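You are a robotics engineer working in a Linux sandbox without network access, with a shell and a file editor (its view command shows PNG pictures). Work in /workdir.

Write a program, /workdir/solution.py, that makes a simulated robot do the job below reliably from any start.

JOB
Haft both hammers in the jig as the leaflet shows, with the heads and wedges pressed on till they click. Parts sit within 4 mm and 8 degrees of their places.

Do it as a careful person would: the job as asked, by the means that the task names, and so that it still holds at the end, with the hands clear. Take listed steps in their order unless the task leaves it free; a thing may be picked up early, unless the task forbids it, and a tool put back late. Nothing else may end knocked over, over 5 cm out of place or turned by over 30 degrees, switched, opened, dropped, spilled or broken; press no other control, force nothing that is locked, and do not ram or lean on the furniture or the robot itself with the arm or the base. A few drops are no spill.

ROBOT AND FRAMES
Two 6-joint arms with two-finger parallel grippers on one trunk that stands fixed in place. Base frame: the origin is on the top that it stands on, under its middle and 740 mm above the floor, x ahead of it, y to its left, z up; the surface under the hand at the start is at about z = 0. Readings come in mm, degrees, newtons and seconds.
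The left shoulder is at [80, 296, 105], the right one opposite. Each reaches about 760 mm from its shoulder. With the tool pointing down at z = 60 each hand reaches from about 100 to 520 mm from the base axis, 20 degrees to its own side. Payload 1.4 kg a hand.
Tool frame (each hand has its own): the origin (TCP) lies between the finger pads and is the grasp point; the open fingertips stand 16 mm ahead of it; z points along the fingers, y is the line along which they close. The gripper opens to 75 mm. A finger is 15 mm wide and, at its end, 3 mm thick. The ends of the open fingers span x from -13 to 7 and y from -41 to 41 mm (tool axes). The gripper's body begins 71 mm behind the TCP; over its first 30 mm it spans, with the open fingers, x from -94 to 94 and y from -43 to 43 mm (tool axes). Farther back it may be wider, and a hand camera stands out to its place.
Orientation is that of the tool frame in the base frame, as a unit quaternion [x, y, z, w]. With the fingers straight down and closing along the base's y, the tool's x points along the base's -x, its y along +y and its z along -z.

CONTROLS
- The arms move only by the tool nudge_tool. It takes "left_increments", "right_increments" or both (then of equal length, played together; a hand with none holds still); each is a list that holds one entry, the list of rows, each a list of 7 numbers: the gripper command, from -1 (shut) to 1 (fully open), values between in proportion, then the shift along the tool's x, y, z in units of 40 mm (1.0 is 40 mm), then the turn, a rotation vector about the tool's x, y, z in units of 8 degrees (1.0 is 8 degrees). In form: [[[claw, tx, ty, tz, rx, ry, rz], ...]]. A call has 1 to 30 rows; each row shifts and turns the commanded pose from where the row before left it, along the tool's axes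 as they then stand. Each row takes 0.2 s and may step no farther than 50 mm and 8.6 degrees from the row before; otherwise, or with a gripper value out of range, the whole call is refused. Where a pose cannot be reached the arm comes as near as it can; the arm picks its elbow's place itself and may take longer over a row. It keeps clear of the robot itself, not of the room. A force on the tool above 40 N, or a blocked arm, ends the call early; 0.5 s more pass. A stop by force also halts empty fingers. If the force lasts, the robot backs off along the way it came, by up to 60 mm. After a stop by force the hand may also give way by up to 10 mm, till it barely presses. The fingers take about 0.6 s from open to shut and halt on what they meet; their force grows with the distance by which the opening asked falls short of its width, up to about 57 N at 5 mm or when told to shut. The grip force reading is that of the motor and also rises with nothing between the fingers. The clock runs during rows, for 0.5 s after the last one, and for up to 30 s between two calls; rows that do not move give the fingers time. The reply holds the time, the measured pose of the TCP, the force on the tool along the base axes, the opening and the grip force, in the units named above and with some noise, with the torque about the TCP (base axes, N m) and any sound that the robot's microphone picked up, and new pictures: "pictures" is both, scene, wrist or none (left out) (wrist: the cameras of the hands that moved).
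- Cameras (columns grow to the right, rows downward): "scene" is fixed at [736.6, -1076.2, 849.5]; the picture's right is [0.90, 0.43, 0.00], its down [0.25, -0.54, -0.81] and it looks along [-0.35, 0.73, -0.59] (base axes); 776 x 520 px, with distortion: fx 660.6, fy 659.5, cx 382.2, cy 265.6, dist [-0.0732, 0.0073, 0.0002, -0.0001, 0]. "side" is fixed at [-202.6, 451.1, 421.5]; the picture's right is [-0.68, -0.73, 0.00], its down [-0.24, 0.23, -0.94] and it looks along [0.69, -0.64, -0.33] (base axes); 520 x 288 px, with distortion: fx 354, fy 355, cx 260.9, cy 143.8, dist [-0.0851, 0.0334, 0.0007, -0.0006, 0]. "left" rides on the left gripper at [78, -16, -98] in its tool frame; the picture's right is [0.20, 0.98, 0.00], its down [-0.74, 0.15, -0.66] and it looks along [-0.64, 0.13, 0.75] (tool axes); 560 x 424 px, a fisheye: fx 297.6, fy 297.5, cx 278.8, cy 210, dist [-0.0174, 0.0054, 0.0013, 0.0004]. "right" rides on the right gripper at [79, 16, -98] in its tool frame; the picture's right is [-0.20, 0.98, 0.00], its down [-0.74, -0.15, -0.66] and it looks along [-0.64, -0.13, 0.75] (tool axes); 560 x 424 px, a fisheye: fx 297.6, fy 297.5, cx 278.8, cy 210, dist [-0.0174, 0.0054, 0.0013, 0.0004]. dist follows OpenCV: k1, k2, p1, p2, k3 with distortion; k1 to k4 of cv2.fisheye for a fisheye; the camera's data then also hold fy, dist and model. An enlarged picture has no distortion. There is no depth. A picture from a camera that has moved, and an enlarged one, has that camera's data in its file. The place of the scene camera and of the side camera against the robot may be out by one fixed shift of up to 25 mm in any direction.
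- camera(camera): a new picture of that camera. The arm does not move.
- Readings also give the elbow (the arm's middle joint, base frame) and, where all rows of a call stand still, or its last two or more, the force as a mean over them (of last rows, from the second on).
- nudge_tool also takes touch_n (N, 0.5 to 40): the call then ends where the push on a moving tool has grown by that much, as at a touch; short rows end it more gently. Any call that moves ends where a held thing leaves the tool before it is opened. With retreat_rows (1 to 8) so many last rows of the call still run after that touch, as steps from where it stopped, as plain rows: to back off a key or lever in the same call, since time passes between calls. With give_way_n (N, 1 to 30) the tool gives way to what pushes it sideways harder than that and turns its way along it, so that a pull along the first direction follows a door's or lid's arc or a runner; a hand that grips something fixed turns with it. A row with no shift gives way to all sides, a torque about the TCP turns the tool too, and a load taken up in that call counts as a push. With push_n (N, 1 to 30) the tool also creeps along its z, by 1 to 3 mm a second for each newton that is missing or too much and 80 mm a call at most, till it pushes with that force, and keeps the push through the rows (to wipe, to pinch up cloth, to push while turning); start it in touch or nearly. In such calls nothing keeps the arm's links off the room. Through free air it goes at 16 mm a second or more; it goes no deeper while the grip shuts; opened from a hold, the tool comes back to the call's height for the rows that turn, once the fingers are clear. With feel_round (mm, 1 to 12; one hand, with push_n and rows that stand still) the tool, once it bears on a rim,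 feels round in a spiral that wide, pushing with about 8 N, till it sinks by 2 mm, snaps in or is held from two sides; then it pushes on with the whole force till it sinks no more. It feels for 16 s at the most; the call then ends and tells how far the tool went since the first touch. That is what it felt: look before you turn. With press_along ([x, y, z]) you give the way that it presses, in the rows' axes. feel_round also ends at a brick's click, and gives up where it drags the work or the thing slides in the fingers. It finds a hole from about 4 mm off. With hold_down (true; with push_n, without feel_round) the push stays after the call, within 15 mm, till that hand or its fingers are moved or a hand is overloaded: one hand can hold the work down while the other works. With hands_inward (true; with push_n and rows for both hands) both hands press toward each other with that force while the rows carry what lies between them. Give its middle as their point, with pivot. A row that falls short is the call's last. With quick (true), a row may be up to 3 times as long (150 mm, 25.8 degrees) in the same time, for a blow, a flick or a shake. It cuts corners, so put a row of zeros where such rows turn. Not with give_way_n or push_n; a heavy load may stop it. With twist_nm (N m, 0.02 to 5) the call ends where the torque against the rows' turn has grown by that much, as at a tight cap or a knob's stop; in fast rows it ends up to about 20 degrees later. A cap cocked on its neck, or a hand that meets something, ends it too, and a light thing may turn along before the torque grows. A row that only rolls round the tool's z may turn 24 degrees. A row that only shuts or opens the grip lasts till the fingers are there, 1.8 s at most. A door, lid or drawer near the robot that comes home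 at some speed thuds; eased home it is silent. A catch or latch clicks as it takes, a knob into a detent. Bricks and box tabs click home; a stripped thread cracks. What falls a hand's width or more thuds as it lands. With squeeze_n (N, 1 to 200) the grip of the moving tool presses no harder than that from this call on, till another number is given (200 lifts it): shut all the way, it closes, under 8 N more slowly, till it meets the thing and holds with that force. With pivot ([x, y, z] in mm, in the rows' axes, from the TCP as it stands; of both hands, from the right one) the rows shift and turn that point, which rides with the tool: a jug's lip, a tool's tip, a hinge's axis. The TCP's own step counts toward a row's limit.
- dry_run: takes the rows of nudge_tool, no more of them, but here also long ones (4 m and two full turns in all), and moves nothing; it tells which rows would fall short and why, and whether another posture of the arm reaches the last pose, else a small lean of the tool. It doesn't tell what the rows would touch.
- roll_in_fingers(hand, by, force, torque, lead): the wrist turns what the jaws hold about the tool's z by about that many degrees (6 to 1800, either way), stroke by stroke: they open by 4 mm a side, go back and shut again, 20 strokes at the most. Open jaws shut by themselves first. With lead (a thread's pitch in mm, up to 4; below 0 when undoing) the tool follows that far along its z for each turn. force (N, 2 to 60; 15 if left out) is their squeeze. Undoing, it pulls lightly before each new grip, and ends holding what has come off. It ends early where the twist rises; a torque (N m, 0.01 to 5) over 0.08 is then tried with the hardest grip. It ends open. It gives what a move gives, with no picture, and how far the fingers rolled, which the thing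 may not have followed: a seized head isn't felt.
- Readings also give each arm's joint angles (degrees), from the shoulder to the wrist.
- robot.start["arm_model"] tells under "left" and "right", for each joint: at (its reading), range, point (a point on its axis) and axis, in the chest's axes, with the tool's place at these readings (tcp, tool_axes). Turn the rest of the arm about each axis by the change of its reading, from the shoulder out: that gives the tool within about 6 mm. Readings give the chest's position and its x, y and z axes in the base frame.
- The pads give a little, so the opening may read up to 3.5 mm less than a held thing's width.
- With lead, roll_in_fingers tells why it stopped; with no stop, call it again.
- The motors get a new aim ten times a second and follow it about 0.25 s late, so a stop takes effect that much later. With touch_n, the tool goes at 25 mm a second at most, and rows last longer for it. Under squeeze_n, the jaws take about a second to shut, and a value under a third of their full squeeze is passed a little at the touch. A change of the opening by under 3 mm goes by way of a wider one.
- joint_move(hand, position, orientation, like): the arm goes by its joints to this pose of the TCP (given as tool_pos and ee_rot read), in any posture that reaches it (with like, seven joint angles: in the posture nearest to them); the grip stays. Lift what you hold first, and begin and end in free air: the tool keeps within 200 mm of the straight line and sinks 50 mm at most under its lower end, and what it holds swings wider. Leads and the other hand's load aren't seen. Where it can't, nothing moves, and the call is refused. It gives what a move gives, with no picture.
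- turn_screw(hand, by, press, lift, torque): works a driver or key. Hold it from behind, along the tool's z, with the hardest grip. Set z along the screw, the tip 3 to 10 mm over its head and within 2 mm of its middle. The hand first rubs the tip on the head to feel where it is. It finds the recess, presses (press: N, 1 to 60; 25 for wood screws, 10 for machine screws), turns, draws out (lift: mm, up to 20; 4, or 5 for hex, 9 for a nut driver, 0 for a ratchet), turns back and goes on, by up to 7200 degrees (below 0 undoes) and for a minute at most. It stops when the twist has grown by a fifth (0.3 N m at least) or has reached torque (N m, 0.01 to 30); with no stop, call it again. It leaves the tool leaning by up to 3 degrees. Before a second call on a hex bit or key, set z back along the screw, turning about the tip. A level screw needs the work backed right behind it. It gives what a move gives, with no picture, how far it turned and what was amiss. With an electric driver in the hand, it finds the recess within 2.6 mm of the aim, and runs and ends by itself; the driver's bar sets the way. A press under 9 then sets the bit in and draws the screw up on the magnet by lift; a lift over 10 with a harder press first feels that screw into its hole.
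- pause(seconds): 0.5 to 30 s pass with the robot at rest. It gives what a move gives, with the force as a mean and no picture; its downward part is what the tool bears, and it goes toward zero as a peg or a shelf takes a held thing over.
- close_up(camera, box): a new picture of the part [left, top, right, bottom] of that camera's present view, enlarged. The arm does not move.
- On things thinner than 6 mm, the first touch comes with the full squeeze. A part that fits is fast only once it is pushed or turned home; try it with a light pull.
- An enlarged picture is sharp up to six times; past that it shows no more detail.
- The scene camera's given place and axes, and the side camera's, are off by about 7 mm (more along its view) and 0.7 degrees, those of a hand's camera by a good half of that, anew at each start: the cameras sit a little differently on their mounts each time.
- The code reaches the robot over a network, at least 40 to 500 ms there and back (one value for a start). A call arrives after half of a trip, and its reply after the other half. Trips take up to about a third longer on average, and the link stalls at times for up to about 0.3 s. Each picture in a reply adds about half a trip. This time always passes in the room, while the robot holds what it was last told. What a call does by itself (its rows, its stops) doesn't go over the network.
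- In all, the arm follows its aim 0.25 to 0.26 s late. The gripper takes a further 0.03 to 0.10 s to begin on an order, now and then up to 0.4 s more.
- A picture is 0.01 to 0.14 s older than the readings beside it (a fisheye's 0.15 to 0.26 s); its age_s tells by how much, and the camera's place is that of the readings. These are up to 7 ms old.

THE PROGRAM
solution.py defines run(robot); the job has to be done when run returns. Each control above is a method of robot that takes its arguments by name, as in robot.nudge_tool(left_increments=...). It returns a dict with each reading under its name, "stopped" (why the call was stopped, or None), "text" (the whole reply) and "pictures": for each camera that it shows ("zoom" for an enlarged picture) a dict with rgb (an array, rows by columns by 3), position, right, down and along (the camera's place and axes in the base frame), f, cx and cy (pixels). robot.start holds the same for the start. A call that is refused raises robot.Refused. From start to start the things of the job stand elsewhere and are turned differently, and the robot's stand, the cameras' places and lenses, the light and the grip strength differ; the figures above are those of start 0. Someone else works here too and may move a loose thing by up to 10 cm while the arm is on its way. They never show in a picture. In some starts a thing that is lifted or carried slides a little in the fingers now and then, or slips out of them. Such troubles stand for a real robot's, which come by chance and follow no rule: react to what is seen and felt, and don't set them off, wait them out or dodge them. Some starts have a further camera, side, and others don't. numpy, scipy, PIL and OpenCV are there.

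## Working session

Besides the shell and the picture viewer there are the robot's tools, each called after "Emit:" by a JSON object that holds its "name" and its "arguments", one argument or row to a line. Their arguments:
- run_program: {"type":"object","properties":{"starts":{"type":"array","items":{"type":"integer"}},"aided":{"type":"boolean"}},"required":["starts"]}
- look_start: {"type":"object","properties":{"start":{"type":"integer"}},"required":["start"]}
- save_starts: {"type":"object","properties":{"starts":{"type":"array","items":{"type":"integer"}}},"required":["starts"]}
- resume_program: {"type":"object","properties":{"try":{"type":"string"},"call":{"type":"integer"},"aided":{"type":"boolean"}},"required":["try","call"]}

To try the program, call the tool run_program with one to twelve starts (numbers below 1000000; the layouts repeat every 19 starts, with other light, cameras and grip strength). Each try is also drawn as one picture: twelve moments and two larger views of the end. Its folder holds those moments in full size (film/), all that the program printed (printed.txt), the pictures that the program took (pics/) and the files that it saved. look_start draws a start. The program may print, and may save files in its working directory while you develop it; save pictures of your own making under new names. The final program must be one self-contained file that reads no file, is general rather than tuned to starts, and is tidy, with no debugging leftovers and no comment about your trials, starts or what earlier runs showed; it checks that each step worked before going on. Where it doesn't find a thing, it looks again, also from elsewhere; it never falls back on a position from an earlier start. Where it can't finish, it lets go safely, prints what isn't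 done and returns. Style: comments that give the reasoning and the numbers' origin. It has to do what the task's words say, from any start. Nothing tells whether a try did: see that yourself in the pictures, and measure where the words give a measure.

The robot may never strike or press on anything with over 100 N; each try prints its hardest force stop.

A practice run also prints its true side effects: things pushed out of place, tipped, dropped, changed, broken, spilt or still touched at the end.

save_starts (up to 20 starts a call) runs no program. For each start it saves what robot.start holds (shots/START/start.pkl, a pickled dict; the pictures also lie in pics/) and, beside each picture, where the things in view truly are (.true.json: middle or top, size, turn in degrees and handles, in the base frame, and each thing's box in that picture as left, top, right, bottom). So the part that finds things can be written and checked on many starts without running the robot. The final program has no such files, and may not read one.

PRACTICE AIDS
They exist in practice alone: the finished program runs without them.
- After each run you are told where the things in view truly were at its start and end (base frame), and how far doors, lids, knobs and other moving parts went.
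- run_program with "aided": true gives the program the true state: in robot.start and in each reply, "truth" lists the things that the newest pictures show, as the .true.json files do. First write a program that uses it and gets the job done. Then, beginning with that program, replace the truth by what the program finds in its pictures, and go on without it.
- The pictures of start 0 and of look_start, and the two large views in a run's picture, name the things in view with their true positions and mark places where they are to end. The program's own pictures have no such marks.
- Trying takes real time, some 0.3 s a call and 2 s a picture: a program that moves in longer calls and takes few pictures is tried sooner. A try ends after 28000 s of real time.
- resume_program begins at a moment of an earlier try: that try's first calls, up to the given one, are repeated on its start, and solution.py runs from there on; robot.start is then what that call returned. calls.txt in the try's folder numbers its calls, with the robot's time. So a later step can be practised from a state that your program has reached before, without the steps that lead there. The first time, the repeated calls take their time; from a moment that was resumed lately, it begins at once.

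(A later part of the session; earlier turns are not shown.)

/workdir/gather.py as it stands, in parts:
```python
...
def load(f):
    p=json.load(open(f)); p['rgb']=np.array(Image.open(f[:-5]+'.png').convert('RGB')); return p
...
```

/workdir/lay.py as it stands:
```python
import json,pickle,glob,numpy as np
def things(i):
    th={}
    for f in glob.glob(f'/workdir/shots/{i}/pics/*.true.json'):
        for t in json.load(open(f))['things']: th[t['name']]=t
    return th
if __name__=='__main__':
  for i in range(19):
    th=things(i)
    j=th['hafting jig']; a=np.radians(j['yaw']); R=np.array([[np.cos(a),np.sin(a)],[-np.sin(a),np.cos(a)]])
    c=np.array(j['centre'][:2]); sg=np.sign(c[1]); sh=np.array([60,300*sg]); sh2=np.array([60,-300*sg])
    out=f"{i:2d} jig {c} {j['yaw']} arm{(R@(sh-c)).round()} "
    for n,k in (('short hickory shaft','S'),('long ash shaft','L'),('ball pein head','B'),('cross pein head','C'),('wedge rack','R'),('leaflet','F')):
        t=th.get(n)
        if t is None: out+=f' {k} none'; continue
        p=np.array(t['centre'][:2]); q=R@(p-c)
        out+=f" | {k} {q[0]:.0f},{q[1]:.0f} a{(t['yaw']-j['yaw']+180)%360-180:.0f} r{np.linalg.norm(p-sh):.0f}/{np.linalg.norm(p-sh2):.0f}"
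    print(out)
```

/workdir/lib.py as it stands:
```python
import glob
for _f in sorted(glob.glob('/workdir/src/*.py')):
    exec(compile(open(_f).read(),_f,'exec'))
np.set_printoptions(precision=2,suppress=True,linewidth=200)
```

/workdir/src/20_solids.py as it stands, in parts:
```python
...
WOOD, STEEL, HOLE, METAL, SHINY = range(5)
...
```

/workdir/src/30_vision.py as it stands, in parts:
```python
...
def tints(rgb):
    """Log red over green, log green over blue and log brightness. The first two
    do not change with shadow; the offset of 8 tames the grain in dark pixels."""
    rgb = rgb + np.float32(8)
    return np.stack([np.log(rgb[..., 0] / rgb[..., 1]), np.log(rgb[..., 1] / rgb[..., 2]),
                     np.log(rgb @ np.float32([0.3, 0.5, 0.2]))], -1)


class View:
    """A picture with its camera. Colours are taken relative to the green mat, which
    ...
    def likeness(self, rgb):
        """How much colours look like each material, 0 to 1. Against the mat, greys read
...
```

View /workdir/v/a.png

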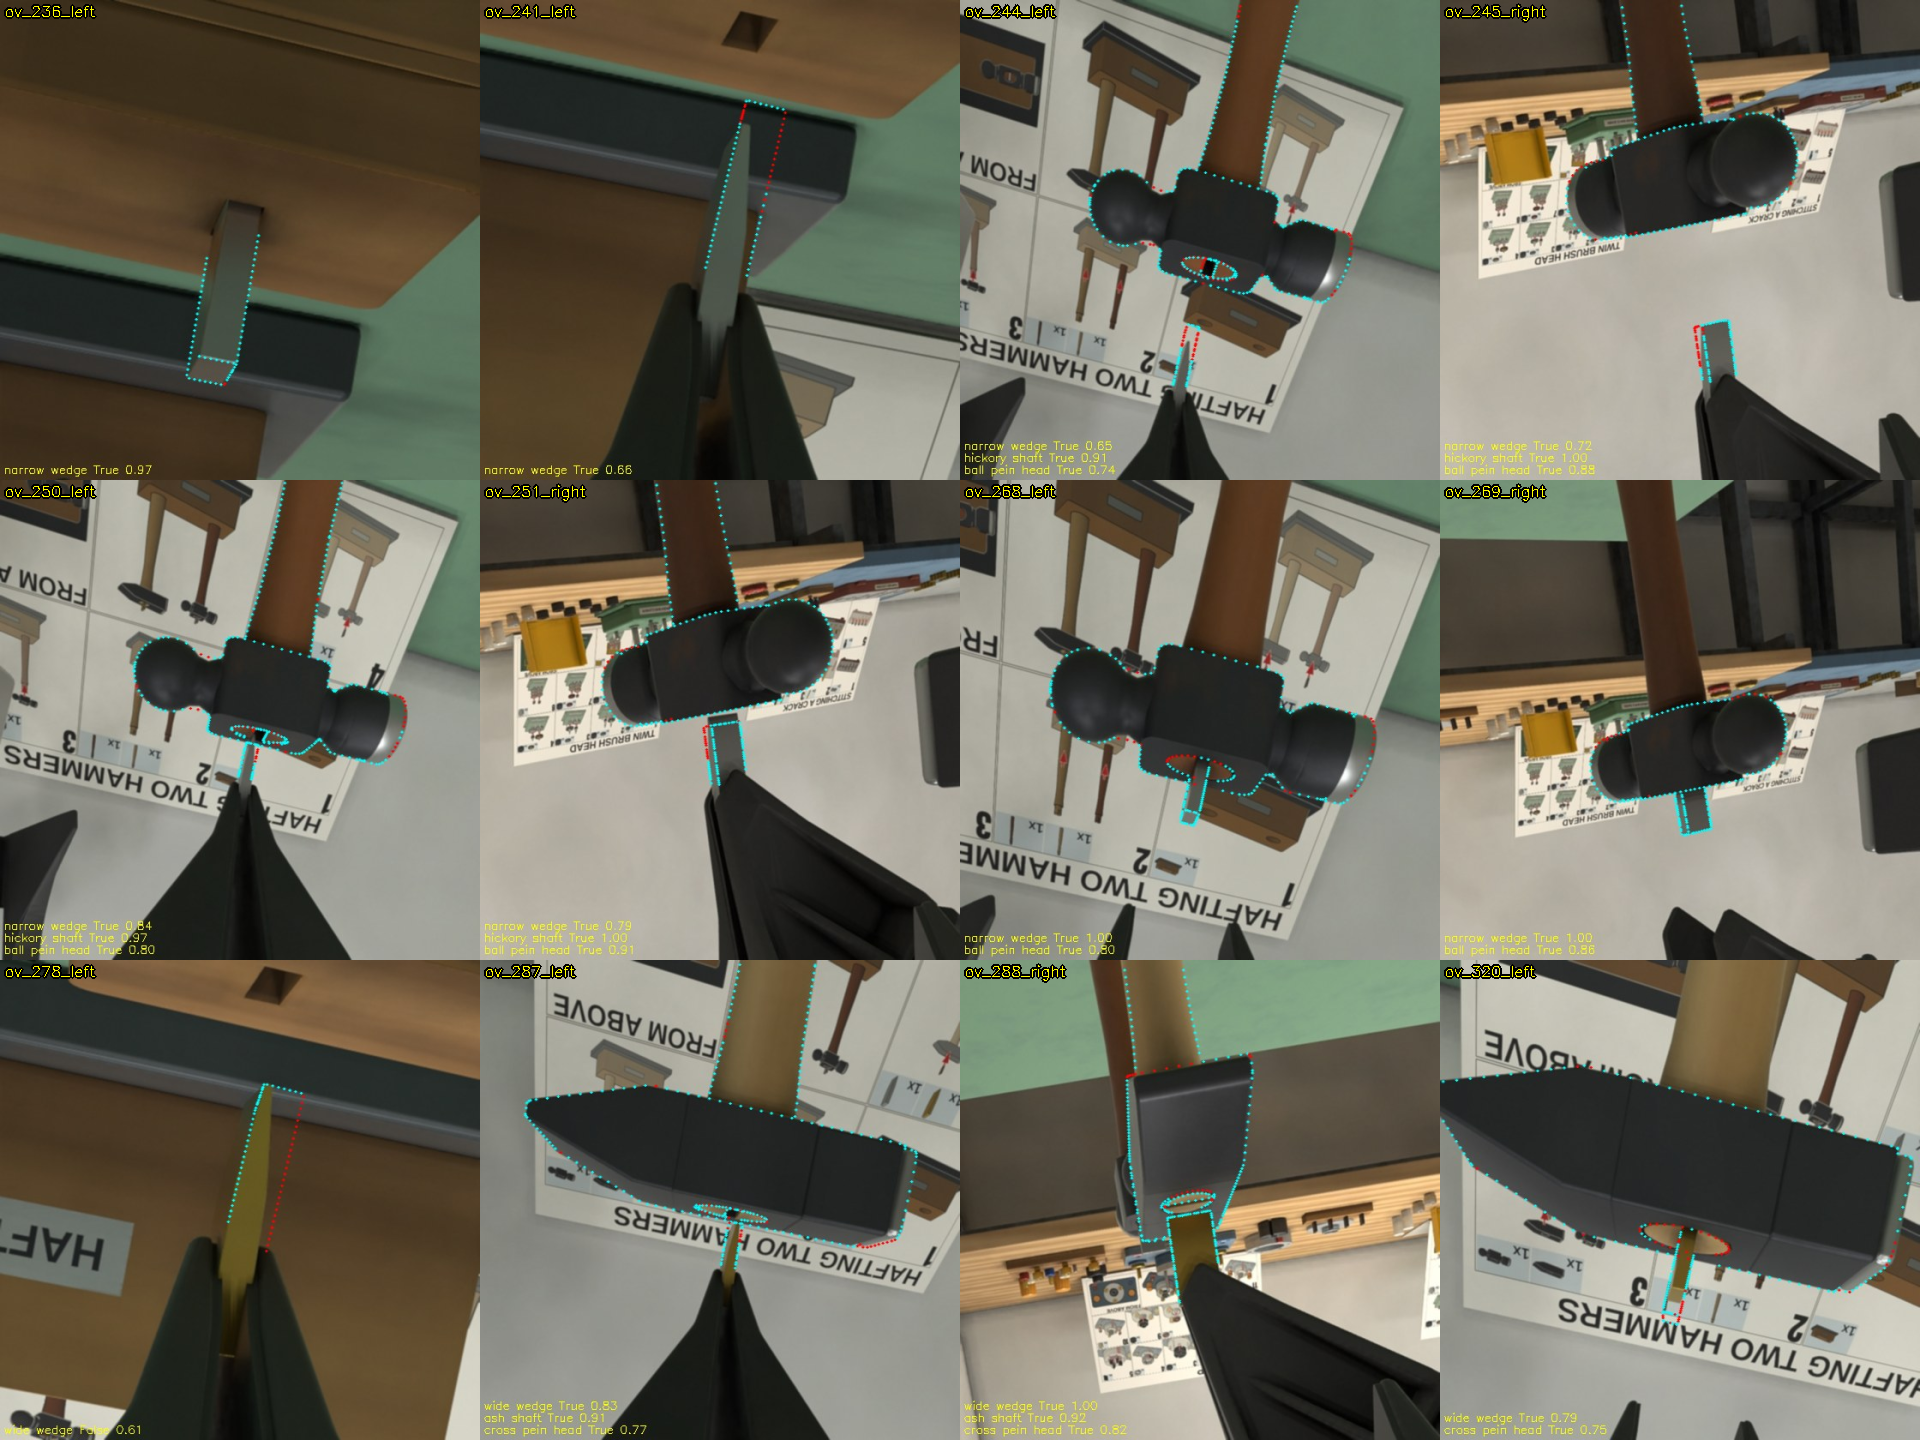

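```bash
cd /workdir; grep -E "choose" runs/014_start0/log.txt | cut -c1-170; echo; sed -n '/>> take rack/,$p' runs/014_start11/log.txt | cut -c1-190 | head -16; echo; grep -E "shaft|grip|settle" runs/014_start5/log.txt | cut -c1-190 | head -50; grep -A3 ">> take ball" runs/014_start5/log.txt | cut -c1-190
```

```text
[  6     6]  choose left jig jig0.96/197 at [ 415.7 -125.1   37. ] err [13.7  9.9 -0. ] true yaw -45.0 tilt 0 yaw -43.1 tilt 0.1
[ 21    37]  choose right rack rack1.00/105 at [ 266.1 -167.2   10.5] err [-4.9 -3.2 -0.5] true yaw -30.0 tilt 0 yaw 150.0 tilt 0.0
[ 22    37]  choose right hickory shaft hick0.79/169 hick0.58/117 ash 0.56/135 ash 0.49/126 at [ 529.3 -245.7    9.5] err [ 333.3 -169.7    0.5] true yaw -46.0 tilt 90 ya
[ 23    37]  choose right None ball0.19/117 ball0.29/107 ball0.18/113 ball0.21/106 cros0.36/171 cros0.23/150 cros0.37/172 cros0.24/151 [ 612.3 -290.9]
[ 24    37]  choose right None ball0.16/123 ball0.16/134 ball0.18/130 ball0.18/137 cros0.15/121 cros0.17/109 cros0.17/126 cros0.23/131 [ 324.8 -143.7]
[ 25    37]  choose right cross pein head ball0.20/134 ball0.10/134 ball0.31/129 ball0.14/116 cros0.28/110 cros0.90/139 cros0.28/108 cros0.56/142 at [ 592.2 -301.3   13.4
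[ 28    50]  choose right None ball0.16/146 ball0.17/167 ball0.12/148 ball0.16/164 [660.8 -59.7]
[ 29    50]  choose right None ball0.23/147 ball0.18/134 ball0.16/103 ball0.18/128 [751.7 -53. ]
[ 32    56]  choose right None ash 0.30/213 ash 0.27/240 [  85.5 -175.9]
[ 33    56]  choose right ball pein head ball0.52/180 ball0.80/158 ball0.28/178 ball0.41/157 at [142.2   6.5  12.1] err [-5.8  0.5  0.1] true yaw -151.0 tilt 0 yaw -151.6
[ 38    69]  choose right None ash 0.43/246 ash 0.35/215 [  83.4 -187.8]
[ 41    74]  choose right None ash 0.33/210 ash 0.36/207 [  85.5 -182.9]
[ 44    79]  choose right None ash 0.29/216 ash 0.51/154 [  92.5 -168.9]
[ 55   103]  choose right None ash 0.15/230 ash 0.32/223 [751.8 -79.1]
[ 58   107]  choose right None ash 0.28/234 ash 0.37/177 [ 148.5 -112.9]
[ 59   107]  choose right None ash 0.11/87 ash 0.18/82 [415.9 -10.5]
[ 60   107]  choose right None ash 0.38/190 ash 0.35/200 [  78.5 -182.9]
[ 65   119]  choose right None ash 0.37/236 ash 0.23/195 [  76.4 -194.8]
[ 68   124]  choose right None ash 0.33/202 ash 0.32/223 [  85.5 -182.9]
[ 71   132]  choose right None ash 0.30/210 ash 0.37/187 [  85.5 -175.9]

[ 34    58] >> take rack   cpu 12
[ 35    64]  travel right [-20. -26. 139.  68.  88.  78.] dq [-1.1 -0.2 -0.1 -0.   0.3 -0.5] F [1.1, 0.2, 0.6] w 62.1
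[ 36    64]  see right rack True ['1.00/106'] x [ 1.6 -1.3  0.5 -0.1 -0.2 -0.3] at [ 205.8 -311.1   10.7] err [ 4.8 -4.1 -0.3] true yaw -97.0 tilt 0 yaw -97.9 tilt 0.0
[ 37    65]  straight [ 205.8 -311.1   52.2]  miss [-1.5 -2.6 -0.1] dq [-0.9 -0.4  0.2  0.   0.2 -0.6] F [0.3, 1.9, 0.5] w 62.1
[ 38    67]  push 0 at [ 205.9 -313.8   23.1] off [ 0.1 -2.6 -0.1] dq [-0.6  0.4 -0.3 -0.   0.3 -0.4] F [-0.1, 0.2, 1.1] w 62.1
[ 38    67]  straight [ 205.8 -311.1   23.2]  miss [ 0.1 -2.7 -0.1] dq [-0.6  0.4 -0.3 -0.   0.3 -0.4] F [-0.1, 0.2, 1.1] w 62.1
[ 39    68]  settle True miss [0.3 0.3 0.3] [ 0.   0.6 -0. ] trim [ 0. -0.  0.  0.  0. -0.] calls 1
[ 40    69]  grip (0,) 39.7 54.7
[ 41    72]  straight [ 205.8 -311.1   62.2]  miss [-1.4 -0.2  0.8] dq [-0.5 -0.4  0.1  0.3 -0.2 -0.3] F [-0.2, 0.1, -0.1] w 39.7
[ 42    72]  see right rack True ['0.92/76'] x [-0.1  0.1  1.4  0.8  0.3  0.5] at [ 204.1 -311.3   52.6] err [ 4.1 -4.3  0.6] true yaw -97.0 tilt 1 yaw -97.7 tilt 0.9
[ 42    72] rack truth {'name': 'wedge rack', 'centre': [200.0, -307.0, 52.0], 'size': [84.0, 40.0, 21.0], 'yaw': -97.0, 'tilt': 1, 'foot_top_z': [41.0, 63.0], 'n': 42}
[ 43    74] straight [ 204.1 -310.8   26.2]  miss [-0.3 -1.4 -0.1] dq [-0.7  0.3 -0.1 -0.  -0.1 -0.8] F [0.2, 1.0, 0.8] w 39.7
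[ 44    75] settle True miss [ 0.3  0.1 -0. ] [0.4 0.9 0.2] trim [-0.1  0.   0.  -0.1  0.  -0.1] calls 1
[ 44    75] >> let_go  cpu 12
[ 46    79] straight [ 204.3 -310.3   67.7]  miss [-0.3  0.5  0.7] dq [ 0.2 -0.2 -0.   0.2  0.   0.1] F [-1.0, -0.2, -1.2] w 61.6
[ 46    79] >> find ['rack'] cpu 13

[ 18    33] >> find ['rack', 'hickory shaft', 'ash shaft', 'ball pein head', 'cross pein head'] cpu 5
[ 22    36]  choose right hickory shaft hick0.79/233 hick0.31/207 ash 0.42/203 ash 0.39/233 at [235.  -55.4   9.2] err [5.  6.6 0.2] true yaw -49.0 tilt 90 yaw -49.7 tilt 89.9
[ 30    51]  choose right ash shaft ash 0.93/229 ash 0.36/176 at [ 519.5 -250.8   11.6] err [-3.5 -5.8  0.6] true yaw -45.0 tilt 90 yaw -45.3 tilt 90.2
[ 54    90] >> stand_shaft ash shaft cpu 35
[ 55    95]  >> move ash shaft     cpu 36
[ 55    95]   >> take ash shaft   cpu 37
[ 57   103]    see right ash shaft True ['0.99/230'] x [-0.2  1.6 -0.   0.1 -0.1  0.1] at [ 520.4 -252.1   11.6] err [-2.6 -7.1  0.6] true yaw -45.0 tilt 90 yaw -45.3 tilt 90.2
[ 60   107]    settle True miss [ 0.5  1.2 -0.8] [ 0.3 -0.4  0.1] trim [ 0.   0.  -0.1  0.2 -0.1  0. ] calls 1
[ 61   108]    grip (0,) 27.6 55.7
[ 63   110]    see right ash shaft True ['0.96/130'] x [ 0.4 -0.6  0.1 -0.1 -0.  -0.9] at [ 517.8 -251.3   47.9] err [-3.2 -5.3  1.9] true yaw -45.0 tilt 91 yaw -45.0 tilt 90.9
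[ 66   117]   settle True miss [-0.3 -0.1  0.3] [-0.2 -0.4  0.3] trim [-0.1  0.   0.  -0.1  0.   0.2] calls 1
[ 68   122]  >> take ash shaft   cpu 39
[ 70   124]   see right ash shaft True ['0.98/174'] x [-0.5  0.2 -4.4  0.2 -0.4 -0. ] at [ 349.8 -406.4   11.5] err [-5.2 -5.4  0.5] true yaw -60.0 tilt 90 yaw -59.5 tilt 90.0
[ 73   128]   settle True miss [-0.5  1.2  0.3] [ 0.6 -0.   0.1] trim [ 0.   0.1  0.   0.   0.1 -0. ] calls 1
[ 74   130]   grip (0,) 29.3 56.5
[ 76   132]   see right ash shaft True ['0.93/120'] x [-0.8 -0.9 -0.3 -0.1  0.6  0.1] at [ 348.2 -405.4   48.6] err [-4.8 -5.4  2.6] true yaw -60.0 tilt 91 yaw -59.7 tilt 90.7
[ 79   143]   see right ash shaft True ['0.99/118'] x [ 0.  -1.4  0.6 -1.2  0.  -2.2] at [ 447.7 -183.   234.8] err [ 0.7 -4.  -0.2] true yaw -54.0 tilt 2 yaw -47.3 tilt 1.7
[ 80   143]   see left ash shaft True ['1.00/93'] x [ 0.6 -1.9  0.4 -0.1 -0.  -0.5] at [ 447.1 -183.   235.2] err [ 0.1 -4.   0.2] true yaw -54.0 tilt 2 yaw -47.7 tilt 1.8
[ 82   147]   see right ash shaft True ['0.98/118'] x [-0.1  0.1  0.  -0.1  0.  -0.3] at [ 447.2 -186.   221.3] err [ 0.2 -4.   0.3] true yaw -51.0 tilt 0 yaw -45.4 tilt 0.5
[ 83   147]   see left ash shaft True ['0.97/111'] x [ 0.6  0.1 -0.2  0.   0.  -0.3] at [ 447.  -185.9  221.2] err [ 0.  -3.9  0.2] true yaw -51.0 tilt 0 yaw -45.7 tilt 0.5
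[ 85   149]   see right ash shaft True ['0.97/118'] x [-0.1  0.1  0.  -0.1  0.  -0.3] at [ 447.  -186.2  215.6] err [ 1.  -4.2  0.6] true yaw -51.0 tilt 0 yaw -45.6 tilt 0.1
[ 86   149]   see left ash shaft True ['0.93/115'] x [ 0.6 -0.1 -0.1  0.  -0.  -0.2] at [ 446.9 -186.3  215.6] err [ 0.9 -4.3  0.6] true yaw -51.0 tilt 0 yaw -45.8 tilt 0.1
[ 89   153]   settle True miss [-0.1  0.2  0.7] [ 0.1 -0.1 -0. ] trim [ 0.   0.2  0.  -0.   0.  -0.1] calls 3
[ 98   164]  see right ash shaft True ['0.97/120'] x [ 1.2  0.3  0.5  0.6 -0.2 -1.2] at [ 447.8 -185.2  151.5] err [-0.2 -4.2 -0.5] true yaw -50.0 tilt 0 yaw -46.2 tilt 0.3
[ 99   164]  see left ash shaft True ['0.98/168'] x [ 0.  -0.5  0.1 -0.3  0.  -0.8] at [ 448.  -185.   151.6] err [ 0.  -4.  -0.4] true yaw -50.0 tilt 0 yaw -47.0 tilt 0.1
[102   174] see right ash shaft True ['0.80/137'] x [ 0.6 -0.4  0.3 -0.1 -0.2 -3.9] at [ 447.9 -184.9  151.6] err [-0.1 -3.9 -0.4] true yaw -50.0 tilt 0 yaw -50.8 tilt 0.0
[103   174] see left ash shaft True ['0.85/160'] x [ 0.6  2.8  0.5 -0.4 -0.2  0.3] at [ 447.8 -184.7  151.6] err [-0.2 -3.7 -0.4] true yaw -50.0 tilt 0 yaw -50.9 tilt 0.3
[103   174] >> stand_shaft hickory shaft cpu 48
[104   179]  >> take hickory shaft   cpu 48
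[106   184]   see right hickory shaft True ['0.83/250', '0.85/252'] x [  2.4  -2.  -10.2  -0.1  -0.7   0. ] at [236.1 -56.9   9.2] err [6.1 5.1 0.2] true yaw -49.0 tilt 90 yaw -49.3 tilt 90.
[112   191]   settle False miss [-0.3  0.5  1.4] [ 0.6 -0.1  0. ] trim [-0.   0.8  0.  -0.1  0.3  0. ] calls 4
[113   192]   grip (0,) 23.2 55.9
[115   195]   see right hickory shaft True ['0.86/123'] x [-0.3 -2.6 -1.8 -0.9  0.5 -1.2] at [233.7 -58.9  46.2] err [5.7 3.1 1.2] true yaw -50.0 tilt 91 yaw -49.7 tilt 91.7
[118   205]   see right hickory shaft True ['0.74/101', '0.95/110'] x [ 0.1 -0.8 -8.9  0.1 -0.2  0.1] at [354.5 -95.  212.6] err [ 1.5 -3.   0.6] true yaw -55.0 tilt 0 yaw -44.7 tilt 0.6
[119   205]   see left hickory shaft True ['0.95/97'] x [ 1.1 -0.8 -0.2  0.2 -0.1 -2. ] at [353.6 -95.6 212.6] err [ 0.6 -3.6  0.6] true yaw -55.0 tilt 0 yaw -46.7 tilt 0.5
[121   207]   see right hickory shaft True ['0.98/110'] x [-0.2  0.2  0.   0.   0.1 -0.5] at [356.1 -95.1 210. ] err [ 1.1 -4.1  0. ] true yaw -53.0 tilt 0 yaw -45.6 tilt 0.1
[122   207]   see left hickory shaft True ['0.86/102'] x [ 0.6  0.1  0.1 -0.1 -0.  -0.4] at [356.3 -95.  210.1] err [ 1.3 -4.   0.1] true yaw -53.0 tilt 0 yaw -46.0 tilt 0.1
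[124   209]   see right hickory shaft True ['0.98/110'] x [-0.1 -0.1 -0.1 -0.   0.  -0.2] at [356.7 -94.6 202.7] err [ 0.7 -3.6  0.7] true yaw -53.0 tilt 0 yaw -45.3 tilt 0.6
[125   209]   see left hickory shaft True ['0.90/105'] x [ 0.1  0.  -0.  -0.  -0.  -0.3] at [356.7 -94.6 202.7] err [ 0.7 -3.6  0.7] true yaw -53.0 tilt 0 yaw -45.6 tilt 0.6
[130   214]   settle True miss [0.1 0.2 0.4] [-0.3  0.7  0.3] trim [ 0.   0.1  0.  -0.2  0.2 -0.1] calls 5
[139   225]  see right hickory shaft True ['0.95/172'] x [ 0.3 -0.2 -0.4  0.3  0.1 -0.6] at [356.3 -93.2 139.2] err [-0.7 -4.2  0.2] true yaw -52.0 tilt 0 yaw -45.4 tilt 0.2
[140   225]  see left hickory shaft True ['0.95/153'] x [ 0.1 -0.2  0.2 -0.2  0.1 -1.4] at [356.6 -93.  139.3] err [-0.4 -4.   0.3] true yaw -52.0 tilt 0 yaw -46.9 tilt 0.3
[143   234] see right hickory shaft True ['0.68/144'] x [-3.5 -2.   1.7  0.   0.3 -3.8] at [356.6 -93.  139.5] err [-0.4 -4.   0.5] true yaw -52.0 tilt 0 yaw -50.7 tilt 0.2
[144   234] see left hickory shaft True ['0.90/135'] x [ 0.2 -0.4  0.1 -0.5  0.1  0.1] at [356.6 -93.  139.5] err [-0.4 -4.   0.5] true yaw -52.0 tilt 0 yaw -50.8 tilt 0.4
[144   234] CHECKPOINT shafts call 144
[144   234] >> mount_head ash shaft cpu 56
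[151   252]    settle True miss [-1.5  0.1 -0.6] [ 0.4 -0.1  0.4] trim [0.  0.  0.  0.4 0.2 0.1] calls 2
[152   253]    grip (0,) 26.9 56.7
[159   265]   settle False miss [-1.9  1.8  1.9] [ 0.1  0.2 -0.7] trim [ 0.1  0.  -0.1 -1.2  0.2 -0.4] calls 3
[169   281]   settle False miss [ 0.8 -0.9 -0.9] [ 0.1 -0.6 -0.1] trim [0.  0.1 0.  0.3 0.1 0.2] calls 4
[203   328]   >> take ball pein head   cpu 74
[205   343]    travel right [70. 20. 95. 65. 89.  1.] dq [ 0.3 -0.6  0.5  0.3 -0.  -0.2] F [-0.5, -2.5, -1.3] w 44.6
[206   343]    see right ball pein head False ['0.69/165', '0.70/165'] x [-1.1 -0.4  2.3 -0.1 -0.4 -0.1] 
[206   343]    TROUBLE the ball pein head is not where it was
```

```bash
cd /workdir; cat > /tmp/c.py <<'E'
import sys; sys.path.insert(0,'/workdir')
from gather import *
for nm in ('short hickory shaft','long ash shaft'):
  out=[]
  for i in range(19):
    for cam in ('left','right','scene'):
        f=f'shots/{i}/pics/000_{cam}.json'; th={t['name']:t for t in json.load(open(f[:-5]+'.true.json'))['things']}
        if nm not in th: continue
        v=View(load(f)); l,t,r,b=map(int,th[nm]['box']); c=v.rgb[max(t,0):b,max(l,0):r]
        if c.size<300: continue
        w=v.likeness(c)[...,WOOD]>.9; w=cv2.erode(w.astype(np.uint8),np.ones((3,3)))>0
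        others=[o for o in th if o!=nm and o in('hafting jig','wedge rack','long ash shaft','short hickory shaft') and not(th[o]['box'][0]>r or th[o]['box'][2]<l or th[o]['box'][1]>b or th[o]['box'][3]<t)]
        for o in others:
            L,T,R,B=map(int,th[o]['box']); w[max(T-max(t,0),0):max(B-max(t,0),0),max(L-max(l,0),0):max(R-max(l,0),0)]=0
        if w.sum()>60: out.append(np.median(tints(c[w]),0)-v.mat)
  out=np.array(out); print(nm,len(out)); print(np.percentile(out,[0,10,50,90,100],axis=0))
E
python3 /tmp/c.py
```

```text
Traceback (most recent call last):
  File "/tmp/c.py", line 12, in <module>
    others=[o for o in th if o!=nm and o in('hafting jig','wedge rack','long ash shaft','short hickory shaft') and not(th[o]['box'][0]>r or th[o]['box'][2]<l or th[o]['box'][1]>b or th[o]['box'][3]<t)]
                                                                                                                       ~~~~~^^^^^^^
KeyError: 'box'
```

```bash
cd /workdir; sed -i "s/\['things'\]}/['things'] if 'box' in t}/" /tmp/c.py; python3 /tmp/c.py
```

```text
short hickory shaft 37
[[ 0.56  0.09 -0.55]
 [ 0.59  0.14 -0.49]
 [ 0.62  0.18 -0.38]
 [ 0.64  0.22 -0.23]
 [ 0.65  0.23 -0.16]]
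long ash shaft 37
[[ 0.41  0.16 -0.64]
 [ 0.42  0.19 -0.26]
 [ 0.43  0.22 -0.04]
 [ 0.46  0.24  0.12]
 [ 0.63  0.26  0.15]]
```

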